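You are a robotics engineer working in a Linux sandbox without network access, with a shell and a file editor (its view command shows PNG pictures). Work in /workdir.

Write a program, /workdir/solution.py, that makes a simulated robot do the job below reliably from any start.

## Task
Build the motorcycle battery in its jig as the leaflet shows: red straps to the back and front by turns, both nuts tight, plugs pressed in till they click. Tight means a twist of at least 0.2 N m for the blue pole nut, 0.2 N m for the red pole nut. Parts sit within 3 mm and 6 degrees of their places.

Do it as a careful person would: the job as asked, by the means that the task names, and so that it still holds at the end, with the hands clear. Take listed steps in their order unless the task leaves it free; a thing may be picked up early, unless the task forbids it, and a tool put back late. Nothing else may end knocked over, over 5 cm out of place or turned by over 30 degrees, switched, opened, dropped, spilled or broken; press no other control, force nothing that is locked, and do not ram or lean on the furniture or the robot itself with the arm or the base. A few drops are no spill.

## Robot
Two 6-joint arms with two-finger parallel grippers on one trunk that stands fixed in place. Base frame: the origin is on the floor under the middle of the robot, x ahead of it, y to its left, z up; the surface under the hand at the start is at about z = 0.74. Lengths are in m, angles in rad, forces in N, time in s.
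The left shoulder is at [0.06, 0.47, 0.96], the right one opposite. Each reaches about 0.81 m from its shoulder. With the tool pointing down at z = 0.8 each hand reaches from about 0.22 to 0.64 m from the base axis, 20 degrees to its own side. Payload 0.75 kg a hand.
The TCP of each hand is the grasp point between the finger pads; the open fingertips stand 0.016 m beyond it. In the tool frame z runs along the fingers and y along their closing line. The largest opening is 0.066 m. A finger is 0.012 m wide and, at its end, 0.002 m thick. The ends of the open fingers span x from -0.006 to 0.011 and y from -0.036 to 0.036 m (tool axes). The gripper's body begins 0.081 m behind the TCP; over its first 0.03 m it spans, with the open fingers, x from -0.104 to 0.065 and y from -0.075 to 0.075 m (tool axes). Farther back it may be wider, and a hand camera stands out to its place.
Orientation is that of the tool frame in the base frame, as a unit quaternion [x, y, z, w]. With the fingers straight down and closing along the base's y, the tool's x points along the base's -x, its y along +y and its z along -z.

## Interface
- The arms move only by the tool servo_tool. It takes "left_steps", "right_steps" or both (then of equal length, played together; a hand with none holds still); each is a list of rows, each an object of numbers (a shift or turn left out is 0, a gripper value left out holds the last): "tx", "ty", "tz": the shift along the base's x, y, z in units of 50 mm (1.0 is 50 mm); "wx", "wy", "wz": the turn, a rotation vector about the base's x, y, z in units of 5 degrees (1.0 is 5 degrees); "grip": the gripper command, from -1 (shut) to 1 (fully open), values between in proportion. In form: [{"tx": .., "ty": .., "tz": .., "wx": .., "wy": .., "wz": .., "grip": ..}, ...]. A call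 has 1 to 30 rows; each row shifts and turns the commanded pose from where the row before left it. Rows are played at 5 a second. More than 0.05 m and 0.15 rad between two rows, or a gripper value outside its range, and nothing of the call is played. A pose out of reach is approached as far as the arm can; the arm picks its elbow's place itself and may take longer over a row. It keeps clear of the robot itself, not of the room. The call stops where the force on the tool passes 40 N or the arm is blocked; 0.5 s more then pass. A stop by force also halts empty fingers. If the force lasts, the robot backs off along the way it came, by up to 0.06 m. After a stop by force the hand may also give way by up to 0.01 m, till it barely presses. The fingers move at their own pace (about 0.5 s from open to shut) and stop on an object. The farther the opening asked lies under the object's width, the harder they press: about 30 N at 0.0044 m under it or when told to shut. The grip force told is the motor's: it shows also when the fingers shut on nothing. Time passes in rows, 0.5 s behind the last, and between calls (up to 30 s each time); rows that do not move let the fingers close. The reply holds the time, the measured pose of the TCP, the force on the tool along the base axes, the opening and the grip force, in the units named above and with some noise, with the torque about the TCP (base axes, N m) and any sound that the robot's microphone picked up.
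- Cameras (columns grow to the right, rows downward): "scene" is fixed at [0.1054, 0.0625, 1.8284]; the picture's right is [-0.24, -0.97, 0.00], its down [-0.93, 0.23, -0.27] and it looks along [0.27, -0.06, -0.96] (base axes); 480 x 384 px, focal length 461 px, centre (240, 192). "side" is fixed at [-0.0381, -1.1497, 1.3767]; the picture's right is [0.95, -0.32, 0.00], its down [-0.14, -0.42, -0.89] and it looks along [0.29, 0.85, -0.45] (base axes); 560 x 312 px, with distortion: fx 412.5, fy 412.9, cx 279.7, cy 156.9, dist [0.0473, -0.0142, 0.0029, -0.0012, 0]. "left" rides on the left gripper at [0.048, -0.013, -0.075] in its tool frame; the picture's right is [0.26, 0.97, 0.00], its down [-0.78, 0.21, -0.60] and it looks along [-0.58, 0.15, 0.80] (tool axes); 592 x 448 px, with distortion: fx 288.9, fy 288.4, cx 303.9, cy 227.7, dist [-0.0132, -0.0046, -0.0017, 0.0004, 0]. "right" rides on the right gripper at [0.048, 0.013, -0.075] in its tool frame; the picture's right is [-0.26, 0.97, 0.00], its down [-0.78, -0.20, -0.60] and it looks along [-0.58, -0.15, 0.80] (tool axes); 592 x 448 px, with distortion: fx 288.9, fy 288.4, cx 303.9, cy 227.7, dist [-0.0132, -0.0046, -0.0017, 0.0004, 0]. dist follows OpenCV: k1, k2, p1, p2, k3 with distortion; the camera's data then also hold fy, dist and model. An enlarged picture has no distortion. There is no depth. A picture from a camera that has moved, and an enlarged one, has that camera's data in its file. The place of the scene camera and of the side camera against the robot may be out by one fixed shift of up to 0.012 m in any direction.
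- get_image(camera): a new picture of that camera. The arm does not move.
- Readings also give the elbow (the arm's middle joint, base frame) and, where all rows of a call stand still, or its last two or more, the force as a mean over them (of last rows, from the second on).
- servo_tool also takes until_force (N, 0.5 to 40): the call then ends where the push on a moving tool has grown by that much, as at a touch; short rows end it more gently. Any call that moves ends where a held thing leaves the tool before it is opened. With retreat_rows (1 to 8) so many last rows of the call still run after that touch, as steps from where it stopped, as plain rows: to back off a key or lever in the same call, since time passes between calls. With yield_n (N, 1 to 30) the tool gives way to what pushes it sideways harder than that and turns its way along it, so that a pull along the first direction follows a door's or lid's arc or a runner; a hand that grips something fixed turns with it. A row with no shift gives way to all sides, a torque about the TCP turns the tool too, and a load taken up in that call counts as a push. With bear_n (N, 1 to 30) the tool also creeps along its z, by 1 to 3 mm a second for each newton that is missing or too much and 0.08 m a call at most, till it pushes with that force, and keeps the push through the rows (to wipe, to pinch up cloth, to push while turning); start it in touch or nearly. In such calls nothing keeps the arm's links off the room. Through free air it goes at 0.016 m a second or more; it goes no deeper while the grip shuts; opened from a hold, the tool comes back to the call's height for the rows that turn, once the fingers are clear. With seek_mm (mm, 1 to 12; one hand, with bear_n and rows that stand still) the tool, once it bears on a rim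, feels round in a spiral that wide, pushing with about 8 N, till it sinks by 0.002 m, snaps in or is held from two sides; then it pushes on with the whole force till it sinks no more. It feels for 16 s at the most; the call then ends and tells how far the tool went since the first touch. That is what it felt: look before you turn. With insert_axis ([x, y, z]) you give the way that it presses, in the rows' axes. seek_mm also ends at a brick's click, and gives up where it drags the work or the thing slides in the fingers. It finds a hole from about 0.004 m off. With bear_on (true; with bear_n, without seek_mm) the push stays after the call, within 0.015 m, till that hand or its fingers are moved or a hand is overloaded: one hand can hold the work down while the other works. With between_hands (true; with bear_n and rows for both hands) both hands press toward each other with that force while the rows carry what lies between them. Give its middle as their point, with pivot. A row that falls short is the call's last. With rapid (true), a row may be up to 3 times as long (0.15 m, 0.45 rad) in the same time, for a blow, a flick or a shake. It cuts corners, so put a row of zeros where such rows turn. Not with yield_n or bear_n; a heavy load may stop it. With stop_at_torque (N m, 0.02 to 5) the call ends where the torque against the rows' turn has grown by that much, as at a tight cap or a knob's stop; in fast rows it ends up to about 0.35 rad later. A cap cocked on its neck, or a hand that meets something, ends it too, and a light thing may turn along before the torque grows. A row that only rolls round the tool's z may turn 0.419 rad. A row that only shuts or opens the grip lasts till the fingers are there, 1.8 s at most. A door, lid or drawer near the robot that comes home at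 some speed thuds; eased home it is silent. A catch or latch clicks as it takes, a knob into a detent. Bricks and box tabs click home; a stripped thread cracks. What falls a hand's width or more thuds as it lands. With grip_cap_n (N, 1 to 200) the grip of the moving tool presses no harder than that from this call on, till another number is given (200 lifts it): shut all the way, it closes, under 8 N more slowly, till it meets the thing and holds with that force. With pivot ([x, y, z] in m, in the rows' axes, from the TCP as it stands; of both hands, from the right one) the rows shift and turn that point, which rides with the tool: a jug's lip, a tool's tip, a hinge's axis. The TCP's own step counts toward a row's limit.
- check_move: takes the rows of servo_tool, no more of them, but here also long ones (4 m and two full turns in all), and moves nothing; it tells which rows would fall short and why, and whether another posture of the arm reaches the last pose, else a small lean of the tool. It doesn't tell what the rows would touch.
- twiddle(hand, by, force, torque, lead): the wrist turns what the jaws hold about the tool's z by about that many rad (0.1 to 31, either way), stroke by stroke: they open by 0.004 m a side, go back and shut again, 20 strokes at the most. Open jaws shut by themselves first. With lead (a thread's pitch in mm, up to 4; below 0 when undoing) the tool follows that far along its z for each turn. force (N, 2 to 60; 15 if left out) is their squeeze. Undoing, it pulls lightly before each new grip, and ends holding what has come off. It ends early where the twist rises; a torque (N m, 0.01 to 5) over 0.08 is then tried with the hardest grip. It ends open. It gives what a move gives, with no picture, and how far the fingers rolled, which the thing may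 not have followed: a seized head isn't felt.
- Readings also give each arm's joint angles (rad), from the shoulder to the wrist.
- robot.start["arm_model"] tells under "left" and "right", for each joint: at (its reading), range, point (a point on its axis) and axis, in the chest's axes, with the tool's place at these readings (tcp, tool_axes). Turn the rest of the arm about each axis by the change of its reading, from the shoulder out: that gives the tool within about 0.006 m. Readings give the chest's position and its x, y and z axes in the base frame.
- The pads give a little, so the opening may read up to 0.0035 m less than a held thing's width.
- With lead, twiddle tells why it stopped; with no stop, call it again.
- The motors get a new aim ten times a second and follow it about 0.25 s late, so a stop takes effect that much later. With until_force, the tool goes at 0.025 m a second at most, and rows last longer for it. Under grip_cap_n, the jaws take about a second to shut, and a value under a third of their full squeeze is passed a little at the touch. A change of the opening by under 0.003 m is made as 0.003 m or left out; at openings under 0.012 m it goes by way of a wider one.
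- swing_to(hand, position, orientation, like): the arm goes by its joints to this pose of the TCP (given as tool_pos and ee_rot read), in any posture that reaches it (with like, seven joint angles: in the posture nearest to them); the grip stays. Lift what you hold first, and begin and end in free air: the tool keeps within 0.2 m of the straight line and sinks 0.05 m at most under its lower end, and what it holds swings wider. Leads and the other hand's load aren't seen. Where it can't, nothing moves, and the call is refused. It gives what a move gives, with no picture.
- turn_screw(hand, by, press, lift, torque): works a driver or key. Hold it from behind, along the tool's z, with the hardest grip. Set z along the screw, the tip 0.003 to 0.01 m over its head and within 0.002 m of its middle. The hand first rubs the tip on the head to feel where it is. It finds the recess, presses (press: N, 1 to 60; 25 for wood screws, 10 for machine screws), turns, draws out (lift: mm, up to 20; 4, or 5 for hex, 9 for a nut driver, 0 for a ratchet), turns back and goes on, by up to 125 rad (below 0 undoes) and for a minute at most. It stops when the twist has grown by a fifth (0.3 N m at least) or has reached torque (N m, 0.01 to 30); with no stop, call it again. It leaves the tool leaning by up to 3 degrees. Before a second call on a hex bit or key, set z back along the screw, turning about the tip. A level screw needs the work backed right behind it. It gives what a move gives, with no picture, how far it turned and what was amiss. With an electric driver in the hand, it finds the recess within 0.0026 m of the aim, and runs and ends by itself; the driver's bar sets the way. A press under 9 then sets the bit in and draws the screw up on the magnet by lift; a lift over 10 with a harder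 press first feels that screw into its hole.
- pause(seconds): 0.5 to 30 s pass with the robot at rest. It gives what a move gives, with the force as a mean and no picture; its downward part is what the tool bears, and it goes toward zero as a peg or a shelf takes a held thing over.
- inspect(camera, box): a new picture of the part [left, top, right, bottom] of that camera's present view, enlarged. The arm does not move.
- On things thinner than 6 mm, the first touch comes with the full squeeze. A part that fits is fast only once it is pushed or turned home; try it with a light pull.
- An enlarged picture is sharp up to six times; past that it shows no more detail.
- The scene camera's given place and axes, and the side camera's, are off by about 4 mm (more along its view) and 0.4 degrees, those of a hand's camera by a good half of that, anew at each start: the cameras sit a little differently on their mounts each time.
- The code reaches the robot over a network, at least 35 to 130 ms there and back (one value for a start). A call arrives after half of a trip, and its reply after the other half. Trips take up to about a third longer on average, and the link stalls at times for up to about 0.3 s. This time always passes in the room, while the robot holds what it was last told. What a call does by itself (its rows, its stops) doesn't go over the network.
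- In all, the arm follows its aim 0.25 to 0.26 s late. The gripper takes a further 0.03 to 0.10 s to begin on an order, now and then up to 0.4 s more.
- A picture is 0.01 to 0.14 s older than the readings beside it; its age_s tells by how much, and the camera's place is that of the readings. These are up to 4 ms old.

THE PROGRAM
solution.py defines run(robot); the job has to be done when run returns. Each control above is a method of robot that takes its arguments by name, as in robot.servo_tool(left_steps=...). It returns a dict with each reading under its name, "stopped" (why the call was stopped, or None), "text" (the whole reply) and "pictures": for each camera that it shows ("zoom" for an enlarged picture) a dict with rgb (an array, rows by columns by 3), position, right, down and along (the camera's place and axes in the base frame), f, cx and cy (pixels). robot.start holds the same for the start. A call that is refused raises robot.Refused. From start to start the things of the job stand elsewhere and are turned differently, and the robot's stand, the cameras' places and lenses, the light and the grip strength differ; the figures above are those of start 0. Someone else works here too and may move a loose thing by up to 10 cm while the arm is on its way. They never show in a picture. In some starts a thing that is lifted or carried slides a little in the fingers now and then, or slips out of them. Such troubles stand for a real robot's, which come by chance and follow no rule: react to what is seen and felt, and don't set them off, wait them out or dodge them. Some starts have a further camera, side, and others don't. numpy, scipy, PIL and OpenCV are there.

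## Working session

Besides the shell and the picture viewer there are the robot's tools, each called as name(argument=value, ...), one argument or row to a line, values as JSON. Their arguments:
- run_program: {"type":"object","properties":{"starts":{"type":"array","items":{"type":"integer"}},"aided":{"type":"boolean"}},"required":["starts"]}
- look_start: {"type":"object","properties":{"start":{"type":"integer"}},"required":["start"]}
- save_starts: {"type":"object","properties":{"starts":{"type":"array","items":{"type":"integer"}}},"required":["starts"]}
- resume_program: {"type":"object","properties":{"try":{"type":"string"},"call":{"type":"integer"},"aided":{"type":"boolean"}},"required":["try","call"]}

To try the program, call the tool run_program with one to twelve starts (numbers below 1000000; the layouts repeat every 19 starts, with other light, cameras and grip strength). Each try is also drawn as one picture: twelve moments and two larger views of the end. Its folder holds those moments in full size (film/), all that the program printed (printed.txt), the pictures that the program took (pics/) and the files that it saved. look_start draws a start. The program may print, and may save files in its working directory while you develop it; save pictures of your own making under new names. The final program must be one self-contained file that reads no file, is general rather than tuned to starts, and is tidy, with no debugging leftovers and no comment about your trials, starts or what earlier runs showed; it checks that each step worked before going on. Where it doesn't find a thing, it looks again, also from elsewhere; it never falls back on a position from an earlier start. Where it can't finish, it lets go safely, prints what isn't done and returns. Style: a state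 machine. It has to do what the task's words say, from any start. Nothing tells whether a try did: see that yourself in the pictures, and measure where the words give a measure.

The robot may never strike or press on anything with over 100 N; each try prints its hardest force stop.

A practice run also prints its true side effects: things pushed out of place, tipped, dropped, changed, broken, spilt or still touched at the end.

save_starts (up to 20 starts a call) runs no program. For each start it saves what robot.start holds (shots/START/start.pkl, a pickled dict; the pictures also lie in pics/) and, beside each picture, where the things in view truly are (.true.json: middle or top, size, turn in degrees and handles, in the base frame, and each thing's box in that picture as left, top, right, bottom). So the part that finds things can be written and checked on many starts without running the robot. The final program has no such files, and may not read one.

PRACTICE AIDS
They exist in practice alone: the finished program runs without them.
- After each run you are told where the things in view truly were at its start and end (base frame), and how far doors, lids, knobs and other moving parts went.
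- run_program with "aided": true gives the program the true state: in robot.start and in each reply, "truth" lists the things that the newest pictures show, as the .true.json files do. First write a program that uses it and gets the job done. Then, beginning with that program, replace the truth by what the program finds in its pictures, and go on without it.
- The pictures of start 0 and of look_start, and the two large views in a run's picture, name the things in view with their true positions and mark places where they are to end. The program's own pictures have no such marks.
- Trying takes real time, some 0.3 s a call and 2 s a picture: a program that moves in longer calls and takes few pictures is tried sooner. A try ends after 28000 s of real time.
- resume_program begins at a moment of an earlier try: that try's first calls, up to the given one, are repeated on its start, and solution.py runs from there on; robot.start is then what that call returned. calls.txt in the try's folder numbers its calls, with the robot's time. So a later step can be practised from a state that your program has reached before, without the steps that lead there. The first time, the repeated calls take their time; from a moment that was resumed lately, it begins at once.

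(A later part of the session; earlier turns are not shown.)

View /workdir/pics/s.png

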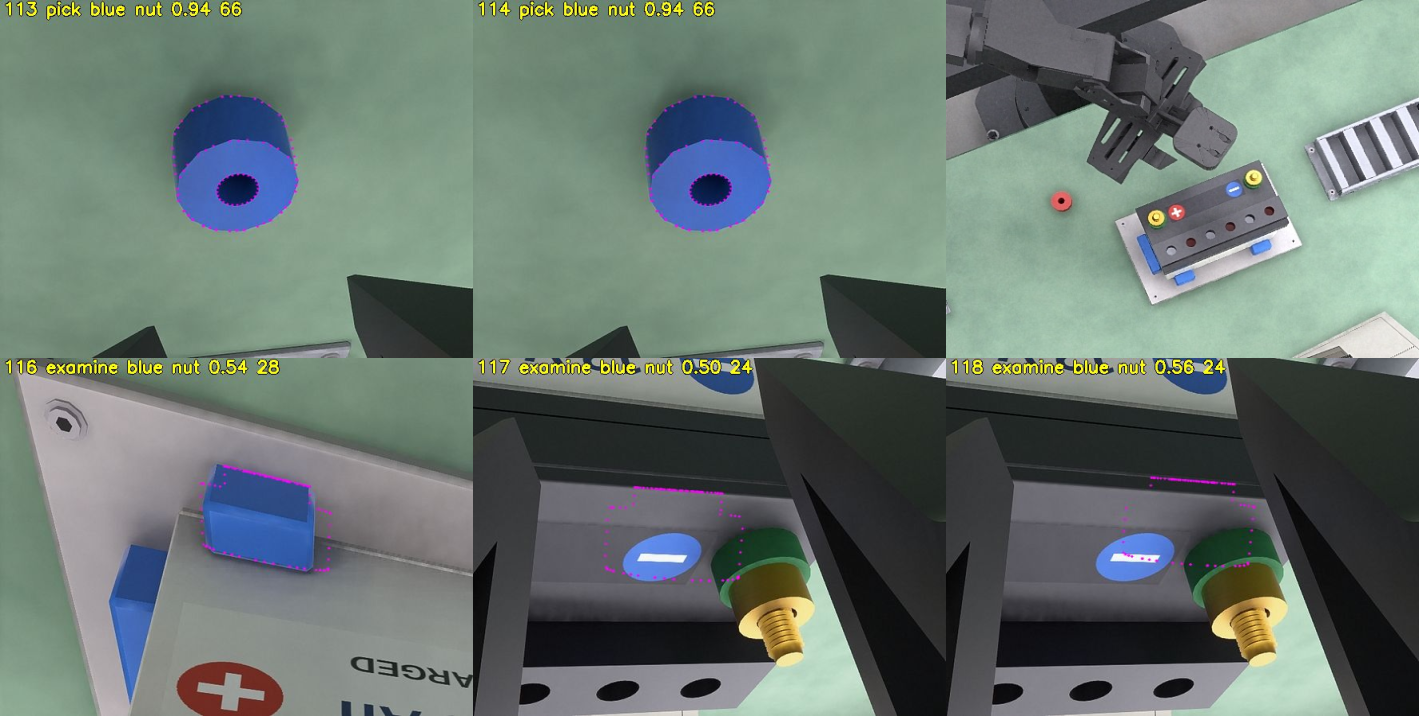

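```bash
cd /workdir; wc -l src/*; cat src/s6_plan.py
```

```text
   175 src/s1_geometry.py
   243 src/s2_arm.py
   270 src/s3_vision.py
   283 src/s4_models.py
   260 src/s5_look.py
   415 src/s6_plan.py
   299 src/s7_skills.py
   363 src/s8_job.py
  2308 total


# ---------------------------------------------------------------- the table, and ways to move things

TRAVEL = TABLE + 0.18           # height at which the lowest point of hand and load passes over all else
LOW = TABLE + 0.03              # and at which a load is carried where nothing is in its way
TABLE_FRONT = -0.19             # how far the table can be used in front of the case's middle
RELAY_PLACES = [(0.32, -0.12), (0.32, -0.03), (0.32, 0.03), (0.32, 0.12), (0.52, -0.2), (0.5, 0.28)]
HAND_BODY = [Solid([oblong((-x, x), (-y, y), z)
                    for x, y in ((0.021, 0.076), (0.033, 0.01)) for z in (-0.112, -0.0795)]),
             box((0.02, -0.025, -0.12), (0.067, 0.025, -0.071)),
             box((-0.105, -0.026, -0.14), (-0.02, 0.026, -0.086)),
             column(0, 0, 0.045, -0.25, -0.11)]
HAND_CLOUD = np.concatenate([solid.cloud(0.012) for solid in finger_solids(0.04) + HAND_BODY])
LEANS = sorted(np.arange(-175, 181, 5) * DEG, key=abs)
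MAX_SLANT = 56 * DEG

# gap: how much wider than the part the fingers open; reach and grasp: the tool's pose in the part's axes as
# it takes the part and as it then holds it; target: where the part is to go; last: whether that is its seat.
Move = namedtuple('Move', 'cost arm part grip gap lean reach grasp target last', defaults=[None] * 9)
NO_MOVE = Move(np.inf)


class Part:
    def __init__(self, kind, pose, supplied=False):
        self.kind, self.pose, self.supplied = kind, pose, supplied
        self.fitted = self.on_thread = False
        self.failures = []          # arms and leans with which moving it went wrong

    @property
    def shape(self):
        return self.kind.supplied if self.supplied else self.kind.shape


class Relief:
    """The height of what stands on the table, widened by a margin."""

    CELL, CORNER, SIZE = 3 * MM, np.array([0.0, -0.75]), np.array([300, 500])

    def __init__(self, points, margin):
        heights = np.full(self.SIZE, TABLE)
        np.maximum.at(heights, self.cells(points), points[:, 2])
        size = 2 * round(margin / self.CELL) + 1
        self.heights = cv2.dilate(heights, cv2.getStructuringElement(cv2.MORPH_ELLIPSE, (size, size)))

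    def cells(self, points):
        index = np.clip((points[..., :2] - self.CORNER) / self.CELL, 0, self.SIZE - 1).astype(int)
        return index[..., 0], index[..., 1]

    def headroom(self, points):
        return points[:, 2] - self.heights[self.cells(points)]

    def level(self, view, pixel):
        """The height of the surface on which a small thing that shows at a pixel would lie."""
        ray = view.on_level(pixel, np.arange(TABLE + 0.15, TABLE, -2 * MM)[:, None])
        return self.heights[self.cells(ray[np.argmax(self.headroom(ray) < 6 * MM)])]


class Table:
    """What is known to stand on the table."""

    def __init__(self, case, leaflet):
        self.case, self.leaflet = case, leaflet
        self.middle = np.array([case[0, 3] + TABLE_FRONT + 0.08, 0])        # the place that both arms reach best
        self.parts = []
        walls = np.r_[CASE.cloud(), UNDER_COVER.cloud()]
        walls = np.r_[walls[walls[:, 2] < RIM - MM], CASE.rows[:, :3]]
        self.fixed = np.r_[apply(case, walls), apply(leaflet, LEAFLET.solids[0][0].cloud(6 * MM))]
        self.pockets = None
        self.holders = Shape()

    def place_holders(self):
        """The rack and the tray are grids of pockets, which are told from the parts that stand in them."""
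        self.pockets = []
        for holder in (RACK, TRAY):
            feet = [apply(inverse(self.case), part.pose[:3, 3]) for part in self.parts
                    if part.supplied and part.kind.holder is holder]
            for a, b in itertools.product(feet, feet):
                foot = apply(self.case, (a[0], b[1], holder.height))
                if np.linalg.norm(a - b) < 0.06 and not self.has_pocket(holder, foot):
                    self.pockets.append((holder, foot))
                    pose = frame(foot, self.case[:3, :3])
                    self.fixed = np.r_[self.fixed, apply(pose, holder.solid.cloud())]
                    self.holders.solids.append((holder.screen if holder is TRAY else holder.solid, inverse(pose)))

    def has_pocket(self, holder, point, aside=0.0):
        """Whether a pocket lies about so far aside of a point; at first any point may have one."""
        return self.pockets is None or any(holder is other and np.linalg.norm((point - foot)[:2]) < aside + 0.012
                                           for other, foot in self.pockets)

    def obstacles(self, but=None):
        return np.concatenate([self.fixed] + [apply(part.pose, part.kind.cloud)
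                                              for part in self.parts if part is not but])

    def ledges(self):
        """The relief of all that a part can come to lie on, which the sloping leaflet is not."""
        points = self.obstacles()
        return Relief(points[apply(inverse(self.leaflet), points)[:, 0] < -MM], 3 * MM)

    def neighbours(self, part):
        """The small loose parts close to one."""
        return [other for other in self.parts
                if other is not part and other.kind.round and not (other.fitted or other.supplied)
                and np.linalg.norm((other.pose - part.pose)[:3, 3]) < 0.05]

    def blockers(self, but=()):
        """The shapes that may hide others, but for some parts or shapes."""
        things = [(part.kind.shape, part.pose) for part in self.parts if part not in but]
        things += [(CASE, self.case), (LEAFLET, self.leaflet), (self.holders, np.eye(4))]
        return [(shape, pose, 0.3 * MM) for shape, pose in things if shape not in but]

    def coloured(self, colour):
        """Clouds of points over the known things that have a colour throughout."""
        return [apply(self.case, block.points) for block in JIG_BLOCKS if colour == BLUE] + [
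            apply(part.pose, part.kind.cloud) for part in self.parts if part.kind.round and part.kind.colour == colour]

    def explains(self, view, pixel, colour, level):
        """Whether a patch of colour, seen over a level, is printed on the leaflet or belongs to a known part."""
        end, eye = apply(inverse(self.leaflet), [view.on_level(pixel, level), view.camera[:3, 3]])
        if LEAFLET.hides(end[None], eye, 0)[0]:
            return True
        marks = [apply(part.pose, part.kind.mark) for part in self.parts if part.kind.colour == colour]
        return any(np.linalg.norm(view.pixels(mark) - pixel) < 0.012 * view.scale(mark) for mark in marks)

    def has_room_for(self, new):
        """Whether a part that seems new is not just a known one, seen again."""
        return all(np.linalg.norm(apply(part.pose, part.kind.middle) - apply(new.pose, new.kind.middle)) > 0.014
                   for part in self.parts if part.kind.colour == new.kind.colour and part.kind.round == new.kind.round)

    def free_spots(self, part, rest):
        """Stances with room around them in which the part can be put down: between the arms, or before one."""
        relief = Relief(self.obstacles(part), 3 * MM)
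        free = relief.heights == TABLE
        free[:int(max(0.22, self.case[0, 3] + TABLE_FRONT) / relief.CELL)] = False
        room = distance_transform_edt(free) * relief.CELL
        places = np.array(list(itertools.product(np.arange(0.26, 0.66, 0.012), np.arange(-0.36, 0.36, 0.012))))
        for yaw in [0] if part.kind.round and abs(rest[2, 2]) > 0.9 else np.arange(0, 360, 30) * DEG:
            pose = frame(R=rot_z(yaw)) @ rest
            footprint = np.unique(np.round(apply(pose, part.kind.cloud)[:, :2] / (8 * MM)), axis=0) * 8 * MM
            gap = room[relief.cells(places[:, None] + footprint)].min(1)
            merit = np.where(gap > 0.012, np.minimum(gap, 0.05), -1)
            for best in {np.argmax(merit - 0.25 * np.linalg.norm(places - wish, axis=1)) for wish in RELAY_PLACES}:
                if merit[best] > 0:
                    yield Stance(self, part, moved(pose, (*places[best], TABLE)))


def clearance(tool, solids, points):
    """The least distance of the hand from some points."""
    local, least = apply(inverse(tool), points), 0.012
    for solid in solids:
        near = local[((local > solid.points.min(0) - least) & (local < solid.points.max(0) + least)).all(1)]
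        least = min(least, solid.distance(near).min(initial=least))
    return least


def trunk_gap(arm, tool):
    """How far the hand, where the robot reckons it to be, stays from the robot's own trunk."""
    if tool[0, 3] > 0.38:
        return 0.1
    x, y, z = apply(arm.chain(arm.joints_for(tool))[0], HAND_CLOUD).T
    return min(np.maximum(x - 0.18, z - 0.83).min(), np.max([x - 0.15, 0.36 - abs(y), z - 0.95], axis=0).min())


def hover(arm, tool, height, point=FINGERTIP):
    """The pose raised, and tipped toward the shoulder about a point of the tool if it is too far."""
    tool = raised(tool, height)
    pivot = apply(tool, point)
    tip = turned_about(pivot, rot(unit(np.cross(UP, arm.shoulder - pivot)) * DEG))
    for _ in range(35):
        if arm.stretch(tool) < 0.598:
            break
        tool = tip @ tool
    return tool


class Stance:
    """A pose of a part, from which it has to go straight up by so much, and how it can be held there.

    gap: how much wider than the part the fingers are around it; aside: how far it is off their middle.
    """

    def __init__(self, table, part, pose, rise=0.03, gap=12 * MM, aside=0.0, grip=None):
        self.table, self.part, self.pose, self.rise, self.gap, self.aside = table, part, pose, rise, gap, aside
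        self.grip = grip or part.kind.grip_at(pose)
        self.tilt = 0 if self.grip.swings else tilt_of(pose)
        self.floor = min(TABLE, apply(pose, part.kind.cloud)[:, 2].min())
        self.efforts = functools.cache(self.efforts)

    def points(self):
        points = self.table.obstacles(self.part)
        return points[np.linalg.norm(points - self.pose[:3, 3] - 0.1 * UP, axis=1) < 0.27]

    def swing(self, grip, turn):
        """How far the part is off upright about the line between the fingers, if it swings back by itself."""
        return np.arctan2(self.pose[2, :3] @ rot_z(turn)[:, 0], self.pose[2, 2]) if grip.swings else 0

    def reach(self, grip, turn, slide, lean):
        """The tool's pose for a hold."""
        return self.pose @ grip.grasp(turn, slide, lean - self.swing(grip, turn)) @ frame((0, self.aside, 0))

    def efforts(self, arm, grip, lean):
        """What speaks against each of a grip's holds."""
        if abs(abs(lean) - self.tilt) > MAX_SLANT or np.linalg.norm(self.pose[:3, 3] - arm.shoulder) > 0.95:
            return np.full(len(grip.holds), np.inf)
        return np.array([np.inf if grip.swings and abs(lean - self.swing(grip, turn)) > 92 * DEG else
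                         self.effort(arm, grip, self.reach(grip, turn, slide, lean)) + abs(slide) / 0.04
                         for turn, slide in grip.holds])

    def least_effort(self, arms):
        return min(self.efforts(arm, self.grip, lean).min() for arm in arms for lean in LEANS[::3])

    def effort(self, arm, grip, tool, slack=0.0):
        """What speaks against a pose of the tool here; slack widens the limits."""
        slant = np.arccos(np.clip(-tool[2, 2], -1, 1))
        opened = min(grip.width + self.gap, MAX_OPENING)
        solids = finger_solids(opened, 0 if self.aside else grip.width if self.tilt > 0.3 else opened)
        lowest = min(apply(tool, finger.points)[:, 2].min() for finger in solids) - self.floor
        if slant > MAX_SLANT + slack / 3 or lowest < -(0.5 + 20 * slack) * MM:
            return np.inf
        if (strain := arm.strain(tool)) >= 1 + slack:
            return np.inf
        strain = max(strain, arm.strain(raised(tool, self.rise)), (0.03 - trunk_gap(arm, tool)) / 0.02)
        if strain >= 1 + slack:
            return np.inf
        above = hover(arm, tool, 0.07)
        fingers = clearance(tool, solids, self.points)
        body = min(clearance(tool, HAND_BODY, self.points),
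                   apply(tool, HAND_CLOUD[HAND_CLOUD[:, 2] < -0.06])[:, 2].min() - TABLE,
                   clearance(above, solids + HAND_BODY, self.points) if above[2, 2] != tool[2, 2] else 1)
        if fingers < (0.5 - 10 * slack) * MM or body < (3 - 10 * slack) * MM:
            return np.inf
        return (0.5 * (slant / (25 * DEG)) ** 2 + (tool[2, 1] / 0.3) ** 2 + 2 * strain ** 2
                + 2 * max(0, 1 - fingers / (5 * MM)) ** 2 + 3 * max(0, 1 - body / (12 * MM)) ** 2)


def skim(arm, relief, goal, corners):
    """The poses in which the held part follows some corners as low as it can; the hand turns on the longest leg."""
    foot, load = arm.foot(), arm.load()
    stops = np.array([apply(arm.tool(), foot), *corners, apply(goal, foot)])
    lengths = np.linalg.norm(np.diff(stops[:, :2], axis=0), axis=1)
    q0, q1, tools = arm.q, arm.joints_for(goal), [arm.tool()]
    for leg, length in enumerate(lengths):
        turning = leg == lengths.argmax()
        count = int(max(length / 0.025, turning * np.abs(q1 - q0).max() / 0.14)) + 1
        for t in np.arange(1, count + 1) / count:
            tool = arm.tool(q0 + t * (q1 - q0)) if turning else tools[-1]
            tools.append(moved(tool, (1 - t) * stops[leg] + t * stops[leg + 1] - apply(tool, foot)))
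    feet = np.array([apply(tool, foot)[2] for tool in tools])
    heights = np.maximum(LOW, feet + [0.014 - relief.headroom(apply(tool, load)).min() for tool in tools])
    heights = maximum_filter1d(heights, 3)
    heights[[0, -1]] = np.maximum(heights, feet)[[0, -1]]
    heights[-2] = heights[-2:].max()
    return [hover(arm, tool, height, foot) for tool, height in zip(tools, heights - feet)]


def low_route(arm, table, goal):
    """The way for a held part on which it would fall least far and into the open; None if there is none."""
    relief, foot = Relief(table.obstacles(arm.part), 0.021), arm.foot()
    start, end = (apply(inverse(table.case) @ tool, foot) for tool in (arm.tool(), goal))
    front = -CASE_X - 0.035 - arm.part.kind.cloud[:, 0].max()
    gate, corner = (front, end[1], end[2]), (front, np.sign(start[1]) * (CASE_Y + 0.07), end[2])
    limit = max(0.9, arm.strain(arm.tool()), arm.strain(goal)) + 0.1

    def risk(tools):
        feet = np.array([apply(inverse(table.case) @ tool, foot) for tool in [arm.tool(), *tools, goal]])
        near = (feet[:, 0] > front + 0.02) & (np.abs(feet[:, 1]) < CASE_Y + 0.1)
        behind = (feet[:, 0] > 0.02) & (np.abs(feet[:, 1]) < CASE_Y + 0.06)
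        return np.linalg.norm(np.diff(feet, axis=0), axis=1) @ (feet[:, 2] * (1 + near + 2 * behind))[1:]

    routes = [skim(arm, relief, goal, [apply(table.case, point) for point in corners])
              for corners in ([], [gate], [corner, gate])]
    return next((tools for tools in sorted(routes, key=risk)
                 if all(arm.strain(tool) < limit and trunk_gap(arm, tool) > 0.008 for tool in tools)), None)


def best_move(arms, start, end, limit=np.inf):
    """The easiest way for one arm to take a part from one stance to another, if it costs less than the limit."""
    part, grip, best = start.part, start.grip, NO_MOVE._replace(cost=limit)
    if grip.swings and end.tilt:
        return NO_MOVE
    for lean, arm in itertools.product((np.pi / 2, -np.pi / 2) if grip.by_ends else LEANS, arms):
        slants = np.abs(abs(lean) - np.array([start.tilt, end.tilt]))
        if slants.max() > MAX_SLANT or 0.5 * (slants ** 2).sum() / (25 * DEG) ** 2 > best.cost:
            continue
        warned = sum(3 for failed in part.failures if failed[0] is arm and abs(failed[1] - lean) < 8 * DEG)
        picks = start.efforts(arm, grip, lean) + (0.3 if lean < 0 else 0) + warned
        if picks.min() >= best.cost:
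            continue
        places = end.efforts(arm, grip, lean)
        i, j = (picks.argmin(), places.argmin()) if part.kind.round else [(picks + places).argmin()] * 2
        if picks[i] + places[j] < best.cost:
            reach = inverse(part.pose) @ start.reach(grip, *grip.holds[i], lean)
            grasp = grip.grasp(*grip.holds[i], lean)
            target = end.pose @ frame(R=rot_z(grip.holds[j, 0] - grip.holds[i, 0]))
            best = Move(picks[i] + places[j], arm, part, grip, start.gap, lean, reach, grasp, target, False)
    return best if best.arm else NO_MOVE


def awkward(table, part):
    """Costs and stances in which the fingers, as they shut, have to push or turn a small part into their grip."""
    kind = part.kind
    for grip, side, yaw in itertools.product((kind.grip, kind.end_grip), (0, -1, 1), (0, -1, 1)):
        gap = MAX_OPENING - grip.width if side else 12 * MM
        pose = turned_about(apply(part.pose, kind.middle), rot_z(25 * DEG * yaw)) @ part.pose
        yield (2 * abs(side) + 3 * abs(yaw) * np.sin(tilt_of(pose)),
               Stance(table, part, pose, gap=gap, aside=side * (gap / 2 - 6 * MM), grip=grip))


def relay(arms, starts, spots, goal, best):
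    """The first move of a way over spots on the table, if one is easier than the best move so far."""
    detour = 8.0 if goal.part.kind.holder else 4.0
    reached = [(cost, start, None) for cost, start in starts]
    while reached:
        cost, stance, first = reached.pop(min(range(len(reached)), key=lambda k: reached[k][0]))
        if cost >= best.cost:
            break
        if first and stance not in spots:
            continue
        spots = [spot for spot in spots if spot is not stance]
        move = best_move(arms, stance, goal, best.cost - cost)
        if move.arm:
            best = (first or move._replace(last=True))._replace(cost=cost + move.cost)
        for spot in spots if cost + detour < best.cost and cost < 4 * detour else ():
            move = best_move(arms, stance, spot, best.cost - cost - detour)
            if move.arm:
                reached.append((cost + detour + move.cost, spot, first or move))
    return best


def make_room(table, arms):
    """A move that takes a small part away from the middle of the table."""
    def distance(thing):
        return np.linalg.norm(thing.pose[:2, 3] - table.middle)

    for part in sorted(table.parts, key=distance):
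        if part.kind.round and not (part.fitted or part.supplied) and distance(part) < 0.11:
            start = Stance(table, part, part.pose)
            spots = [spot for spot in table.free_spots(part, np.eye(4)) if distance(spot) > 0.13]
            moves = [best_move(arms, start, spot) for spot in spots]
            if any(move.arm for move in moves):
                return min(moves, key=lambda move: move.cost)
    return NO_MOVE


def pushes(table, arms, part):
    """Yields the straight pushes with the shut fingertips that bring a part to a better place."""
    solid, wide = (Relief(table.obstacles(part), margin) for margin in (0, 9 * MM))
    cloud = apply(part.pose, part.kind.cloud)
    low = cloud[cloud[:, 2] < cloud[:, 2].min() + 0.02]
    middle, top = low.mean(0), low[:, 2].max()
    hands = [(arm, frame(R=rot(np.r_[lean, 0] * DEG) @ hand_axes(yaw * DEG, 0)) @ frame(-FINGERTIP)) for arm in arms
             for yaw in range(0, 360, 15) for lean in itertools.product((-32, -18, -6, 6, 18, 32), repeat=2)]
    before, during = (Stance(table, thing, part.pose, gap=0) for thing in (Part(part.kind, None), part))

    def overlap(shift):
        return np.mean(solid.headroom(cloud + shift) < -4 * MM)

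    def trouble(shift):
        return (min(Stance(table, part, moved(part.pose, shift)).least_effort(arms), 15)
                + 40 * np.linalg.norm((middle + shift)[:2] - table.middle))

    now = trouble(np.zeros(3))
    for R in map(rot_z, np.arange(0, 360, 30) * DEG):
        along, across, _ = ((low - middle) @ R).T
        gap = 0.014 * R[:, 0]
        first = np.r_[middle[:2], top - 7 * MM] + along[np.abs(across) < 0.01].min(initial=0) * R[:, 0] - gap
        first[2] = max(first[2], wide.heights[wide.cells(first)] + 3 * MM)
        efforts = [before.effort(arm, SHUT, moved(hand, first), 0.15) for arm, hand in hands]
        for shift in np.outer((0.012, 0.025, 0.05, 0.075, 0.1), R[:, 0]):
            efforts = [effort if effort == np.inf else
                       max(effort, during.effort(arm, SHUT, moved(hand, first + gap + shift), 0.15))
                       for effort, (arm, hand) in zip(efforts, hands)]
            if (min(efforts) == np.inf or first[2] > top - 2 * MM or overlap(shift) > overlap(0) + 0.02
                    or (middle + shift)[0] < table.case[0, 3] + TABLE_FRONT + 0.05):
                break
            if (then := trouble(shift)) < now:
                arm, hand = hands[np.argmin(efforts)]
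                reach, target = inverse(part.pose) @ moved(hand, first), moved(part.pose, gap + shift)
                yield Move(then + min(efforts) / 3, arm, part, SHUT, 0, 0, reach, reach, target, False)


def plan(table, arms, parts, goal):
    """The first move on the easiest way to bring one of some like parts to a goal, by way of the table if need be."""
    kind, best = parts[0].kind, NO_MOVE
    starts = [Stance(table, part, part.pose)
              for part in sorted(parts, key=lambda part: np.linalg.norm((part.pose - goal.pose)[:2, 3]))]
    for start in starts:
        move = best_move(arms, start, goal, best.cost - 0.5)
        best = move._replace(last=True) if move.arm else best
    for start, plain in [(start, True) for start in starts] + [(start, False) for start in starts if kind.round]:
        rests = [rest for rest in kind.rests if tilt_of(rest) < start.tilt + 0.7
                 and (kind.round or max(rest[2, 2], rest[2, :3] @ start.pose[2, :3]) > 0.7)]
        spots = [spot for rest in rests for spot in table.free_spots(start.part, rest)] if best.cost > 4 else []
        best = relay(arms, [(0, start)] if plain else awkward(table, start.part), spots, goal, best)
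        if best.arm:
            return best
    if not kind.round and min(start.least_effort(arms) for start in starts) < np.inf:
        best = make_room(table, arms)
    moves = (move for part in parts if not part.supplied for move in pushes(table, arms, part))
    return best if best.arm else min(moves, key=lambda move: move.cost, default=NO_MOVE)


def best_stroke(table, arms, nut):
    """The arm, its lean and the highest and lowest turn between which it can best screw a nut on."""
    stance, turns = Stance(table, nut, nut.pose, 0.015, 9 * MM), nut.kind.grip.holds[:, 0]
    best = 0, None
    for lean, arm in itertools.product(np.arange(0, 51, 5) * DEG, arms):
        easy = np.tile(stance.efforts(arm, stance.grip, lean) < 1.7 + 0.5 * (lean / (25 * DEG)) ** 2, 2)
        for first in range(len(turns)):
            count = np.argmin(np.r_[easy[first:first + len(turns) - 3], False]) - 1
            merit = count / (1 + (lean / (30 * DEG)) ** 2)
            if merit > best[0]:
                best = merit, (arm, lean, turns[first] + count * turns[1], turns[first])
    return best[1]
```

```bash
cd /workdir; cat src/s5_look.py
```

```text
# ---------------------------------------------------------------- looking

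# How odd a way of lying is: the evidence that it needs to outweigh the usual one.
AS_SUPPLIED, FALLEN, PROPPED = 0, 2, 5


class SceneCamera:
    def __init__(self, robot):
        self.robot, self.name = robot, 'scene'

    def camera(self):
        return told_pose(self.robot.start['pictures']['scene'])


def look(eye, points=None):
    """A picture from a hand or the scene camera, enlarged to these points if any are given."""
    whole = View(eye.robot.start['pictures'][eye.name], eye.camera())
    if points is not None:
        u = np.clip(whole.pixels(np.reshape(points, (-1, 3))), 0, whole.size)
        half = whole.size / 2 * max(1 / 5, ((np.ptp(u, axis=0) + 24) / whole.size).max())
    if points is None or half[0] > 0.4 * whole.size[0]:
        picture = eye.robot.get_image(camera=eye.name)['pictures'][eye.name]
    else:
        middle = np.clip((u.min(0) + u.max(0)) / 2, half, whole.size - half)
        corners = [int(round(v)) for v in (*(middle - half), *(middle + half))]
        picture = eye.robot.inspect(camera=eye.name, box=corners)['pictures']['zoom']
    view = View(picture, eye.camera())
    if isinstance(eye, Arm):
        view.blockers.append((hand_shadow(eye.opening), eye.tool(), 1.2 * MM))
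    return view


def around(shape, pose, spare):
    """Points that span a shape with some room to spare."""
    points = apply(pose, shape.rows[:, :3])
    return np.concatenate([points + spare * np.array(side) for side in itertools.product((-1, 1), repeat=3)])


def seen_from(arm, pose):
    """Covariance, in a thing's own axes, of where it shows given the doubt about the camera."""
    return carried(inverse(pose) @ frame(arm.camera()[:3, 3]), arm.camera_covariance())


def resting(kind, pose, level, height, tilt, turn):
    """Covariance, in its own axes, of a part's pose from the doubts in mm and degrees along the world's."""
    return carried(frame(kind.middle, pose[:3, :3].T),
                   spread(np.array([level, level, height]) * MM, np.array([tilt, tilt, turn]) * DEG))


def refind(view, part, reach):
    """Fits a part near its pose. It is taken to lie as it did unless it clearly rests on something else."""
    poses = [part.pose @ shift for shift in part.kind.repeats]
    flat, propped = (view.search(part.shape, poses, resting(part.kind, part.pose, 6, height, tilt, 6), reach)
                     for height, tilt in ((1.2, 0.7), (6, 6)))
    ray = view.camera[:3, 3] - apply(propped.pose, part.kind.middle)
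    sunk = max(TABLE - apply(propped.pose, part.kind.cloud)[:, 2].min(), 0)
    propped = propped._replace(pose=moved(propped.pose, ray / ray[2] * sunk))
    change = difference(propped.pose, flat.pose)
    if abs(change[2]) < 4 * MM and np.linalg.norm(change[3:5]) < 3 * DEG:
        return max(flat, propped, key=lambda fit: fit.evidence)._replace(pose=flat.pose)
    return propped._replace(evidence=propped.evidence - 3) if propped.score > flat.score + 0.1 else flat


def sort_group(view, part, kinds=GROUPS):
    """Settles which of the groups a part is, by its post, and where its red strap is; tells whether it was right."""
    covariance = resting(part.kind, part.pose, 1, 1, 1, 1)

    def merit(kind, half_turns):
        pose = part.pose @ frame(R=rot_z(half_turns * np.pi))
        fit = view.fit(Part(kind, None, part.supplied).shape, pose, covariance, pose)
        return fit.evidence + 4 * (kind is part.kind and not half_turns)

    was = part.kind
    part.kind, half_turns = max(itertools.product(kinds, (0, 1)), key=lambda choice: merit(*choice))
    part.pose = part.pose @ frame(R=rot_z(half_turns * np.pi))
    return part.kind is was and not half_turns


def on_table(xs, ys, yaws):
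    return [frame((x, y, TABLE), rot_z(yaw * DEG)) for x, y, yaw in itertools.product(xs, ys, yaws)]


def find_case(scene):
    level = spread((0.05, 0.05, 0.0005), (0.002, 0.002, 0.1))
    poses = on_table(np.arange(0.33, 0.7, 0.08), np.arange(-0.24, 0.33, 0.08), range(-24, 25, 8))
    rough = look(scene).search(CASE, poses, level, 0.05, count=8)
    return look(scene, around(CASE, rough.pose, 0.03)).search(CASE, [rough.pose], level, 0.03, count=6)


def find_leaflet(eye, case):
    view = look(eye)
    view.blockers.append((CASE, case, 0))
    x, y = case[:2, 3]
    poses = on_table(x + np.arange(0.12, 0.35, 0.07), y + np.arange(-0.21, 0.22, 0.07), range(-27, 28, 3))
    return view.search(LEAFLET, poses, spread((0.05, 0.05, 0.002), (0.002, 0.01, 0.05)), 0.045, count=8)


def find_fingers(arm):
    """Measures how the camera sits on the hand from the fingertips in its picture; gives a score too."""
    shape, tool = hand_shape(arm.opening), arm.camera() @ inverse(arm.mount)
    view = look(arm, around(shape, tool, 2 * MM))
    view.blockers = []
    fit = view.search(shape, [tool], carried(frame(arm.mount[:3, 3]), spread(2.5 * MM, 0.25 * DEG)), 6 * MM)
    return fit.score, inverse(fit.pose) @ view.camera


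def sight_case(arm, case, enough):
    """Looks at the case and, if it scores enough, adds what that tells about the arm to its calibration."""
    if len(arm.sightings) < 2:
        view = look(arm)
        fit = view.search(CASE, [case], seen_from(arm, case), 0.07, np.arange(-9, 10, 3) * DEG, (0.93, 1, 1.07), 6)
    else:
        view = look(arm, around(CASE, case, 0))
        fit = view.search(CASE, [case], seen_from(arm, case), 0.03 if len(arm.sightings) < 5 else 0.015, count=4)
    if fit.score > enough:
        camera = case @ inverse(fit.pose) @ view.camera
        covariance = carried(moved(case, -camera[:3, 3]), np.linalg.inv(fit.information + np.eye(6)))
        arm.sightings.append((arm.q, camera, covariance))
        arm.calibrate()


def lookouts(arm, case, aims, random):
    """Safe and easy poses of the tool in which its camera has one of the aims clear of the fingers."""
    sight = unit(np.array([-0.27, -0.1 * arm.side, 1]))
    for aim in aims:
        eye = np.array([random.uniform(0.18, case[0, 3] + 0.08), -arm.side * random.uniform(-0.15, 0.5),
                        random.uniform(0.97, 1.12)])
        ray, level = unit(aim - eye), rot_z(random.uniform(-1.7, 1.7))[:, 1]
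        if np.linalg.norm(aim - eye) < 0.48 and ray[2] < -0.5:
            R = Rotation.align_vectors([ray, level], [sight, (0, 1, 0)], weights=(1000, 1))[0].as_matrix()
            tool = frame(eye - R @ arm.lens[:3, 3], R)
            if tool[2, 3] > 0.965 and tool[0, 3] > 0.2 and tool[2, 1] ** 2 < 0.4 and arm.strain(tool) < 0.7:
                yield tool


def calibration_poses(arm, case, random):
    """Yields, one after the other, the views of the case that tell most about the arm."""
    aim = case[:3, 3] + 0.07 * UP
    poses = list(lookouts(arm, case, [aim] * 1700, random))
    senses = np.array([arm.sensitivity(arm.joints_for(tool)) for tool in poses])
    distances = np.array([np.linalg.norm(tool[:3, 3] - aim) for tool in poses])
    while poses:
        gain = np.linalg.slogdet(senses @ arm.doubt @ senses.transpose(0, 2, 1) + spread(0.6 * MM, 0.15 * DEG))[1]
        effort = [np.abs(difference(tool, arm.tool())[3:]).max() for tool in poses]
        best = np.argmax(gain - 0.4 * np.array(effort) - distances * (20 if len(arm.sightings) < 2 else 3))
        senses, distances = np.delete(senses, best, 0), np.delete(distances, best)
        yield poses.pop(best)


def survey_poses(arms, table, near, random):
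    """Yields the arm and pose that best show what has not been seen yet, most of all near a point."""
    grid = itertools.product(np.arange(-0.22, 0.33, 0.025), np.arange(-0.6, 0.6, 0.025), [0.01])
    spots = table.case[:3, 3] + list(grid)
    wanted = np.exp(-(np.linalg.norm((spots - near)[:, :2] / (0.25, 0.5), axis=1)) ** 2)
    choices, qualities = [], []
    for arm in arms:
        view = View(arm.robot.start['pictures'][arm.name])
        for tool in lookouts(arm, table.case, random.choice(spots, 2000), random):
            if tool[2, 2] < -0.75:
                view.camera = tool @ arm.lens
                view.blockers = [(hand_shadow(MAX_OPENING), tool, 2 * MM), (CASE, table.case, 0.01),
                                 (LEAFLET, table.leaflet, 0)]
                steep = unit(view.camera[:3, 3] - spots)[:, 2]
                choices.append((arm, tool))
                qualities.append(view.sees(spots, 25) * np.clip((steep - 0.6) / 0.25, 0, 1))
    while True:
        best = np.argmax(np.dot(qualities, wanted))
        wanted *= 1 - 0.85 * qualities.pop(best)
        yield choices.pop(best)


def ways_to_lie(kind, level, in_pocket):
    """Whether it is in its holder, its pose, how much that may be off in height and tilt, and how odd it is."""
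    if in_pocket:
        yield True, frame((0, 0, TABLE + kind.holder.height)), 1, 0.5, AS_SUPPLIED
    for height in {TABLE, level}:
        for rest in kind.rests[in_pocket:]:
            fallen = tilt_of(rest) or kind.holder or height > TABLE
            yield False, raised(rest, height), 1, 0.5, FALLEN if fallen else AS_SUPPLIED
        for rest in kind.leanings:
            yield False, raised(rest, height), 4, 8, PROPPED


def explanations(view, table, pixel, colour, level, oddest):
    """For each kind and each way of lying up to its oddest, the part that best explains a patch of colour.

    With it come its fit and how odd it is.
    """
    for kind in (kind for kind in KINDS if kind.colour == colour and kind not in (MINUS, PLUS)):
        in_pocket = bool(kind.holder) and table.has_pocket(
            kind.holder, view.on_level(pixel, TABLE + kind.holder.height + kind.mark[2]), kind.mark[0])
        for supplied, rest, height, tilt, oddness in ways_to_lie(kind, level, in_pocket):
            mark = view.on_level(pixel, apply(rest, kind.mark)[2])
            if oddness <= oddest(kind) and in_plain_view(view, mark):
                lever = np.linalg.norm((apply(rest, kind.cloud) - apply(rest, kind.mark))[:, :2], axis=1).max()
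                count = 20 * np.sin(tilt_of(rest)) + 1 if kind.round else max(24, lever / MM)
                poses = [frame(mark, rot_z(yaw) @ rest[:3, :3]) @ frame(-kind.mark)
                         for yaw in np.linspace(0, 2 * np.pi, int(count), endpoint=False)]
                part = Part(kind, None, supplied)
                fit = view.search(part.shape, poses, resting(kind, rest, 6, height, tilt, 8), 7 * MM)
                part.pose = fit.pose
                yield part, fit, oddness


def in_plain_view(view, point):
    return (0.15 < point[0] < 0.85 and abs(point[1]) < 0.7 and unit(view.camera[:3, 3] - point)[2] > 0.45
            and view.sees(point[None] + 3 * MM * np.r_[np.eye(3)[:2], -np.eye(3)[:2]], 8).all())


def scan(eye, table, missing, count):
    """Adds the missing parts that show from here to the table.

    The more views there have been before, the poorer the fits and the odder the poses that it admits.
    """
    def oddest(kind):
        if table.pockets is None and count < 7:
            return AS_SUPPLIED
        sought = any(other in missing() for other in (GROUPS if kind is PLAIN else [kind]))
        return PROPPED if kind.round or sought and count > 1 and merit > CLEAR else FALLEN

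    view = look(eye)
    fingers, relief = view.blockers, table.ledges()
    size = 0.018 * view.focal[0] / (view.camera[2, 3] - TABLE)
    for colour in (RED, GREEN, BLUE, YELLOW):
        faint = 0
        for pixel, merit in view.patches(colour, size, table.coloured(colour)):
            if faint == 3 or not any(kind.colour == colour for kind in missing()):
                break
            level = relief.level(view, pixel)
            if not table.explains(view, pixel, colour, level):
                view.blockers = fingers + table.blockers()
                rivals = list(explanations(view, table, pixel, colour, level, oddest))
                faint += bool(rivals) and merit < CLEAR
                if rivals := [rival for rival in rivals if rival[1].score > 0.3]:
                    examine(eye, table, rivals, missing(), 0.01 * count)


def examine(eye, table, rivals, missing, leniency):
    """Looks closely at what may be one of some rival parts, and adds the likeliest to the table if it fits well."""
    def doubt(rival):
        part, fit, oddness = rival
        return oddness + 6 * (part.kind.round and part.kind not in missing) - fit.evidence

    first = min(rivals, key=doubt)[0]
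    view = look(eye, around(first.shape, first.pose, 0.04 if first.kind is PLAIN else 0.012))
    view.blockers += table.blockers()
    part, fit, oddness = min(((part, refind(view, part, 4 * MM), oddness)
                              for part, _, oddness in sorted(rivals, key=doubt)[:10]), key=doubt)
    part.pose = fit.pose
    if part.kind is PLAIN:
        kinds = [kind for kind in GROUPS if kind in missing]
        posts = apply(part.pose, [(x, 0, POST_TOP) for x in (-STRAP_X, STRAP_X)])
        if not kinds or len(kinds) > 1 and not view.sees(posts).all():
            return
        sort_group(view, part, kinds)
    sure = part.kind.sure + 0.02 * oddness * part.kind.round - leniency
    if fit.score > sure and fit.evidence > 12 and part.kind in missing and table.has_room_for(part):
        table.parts.append(part)
```

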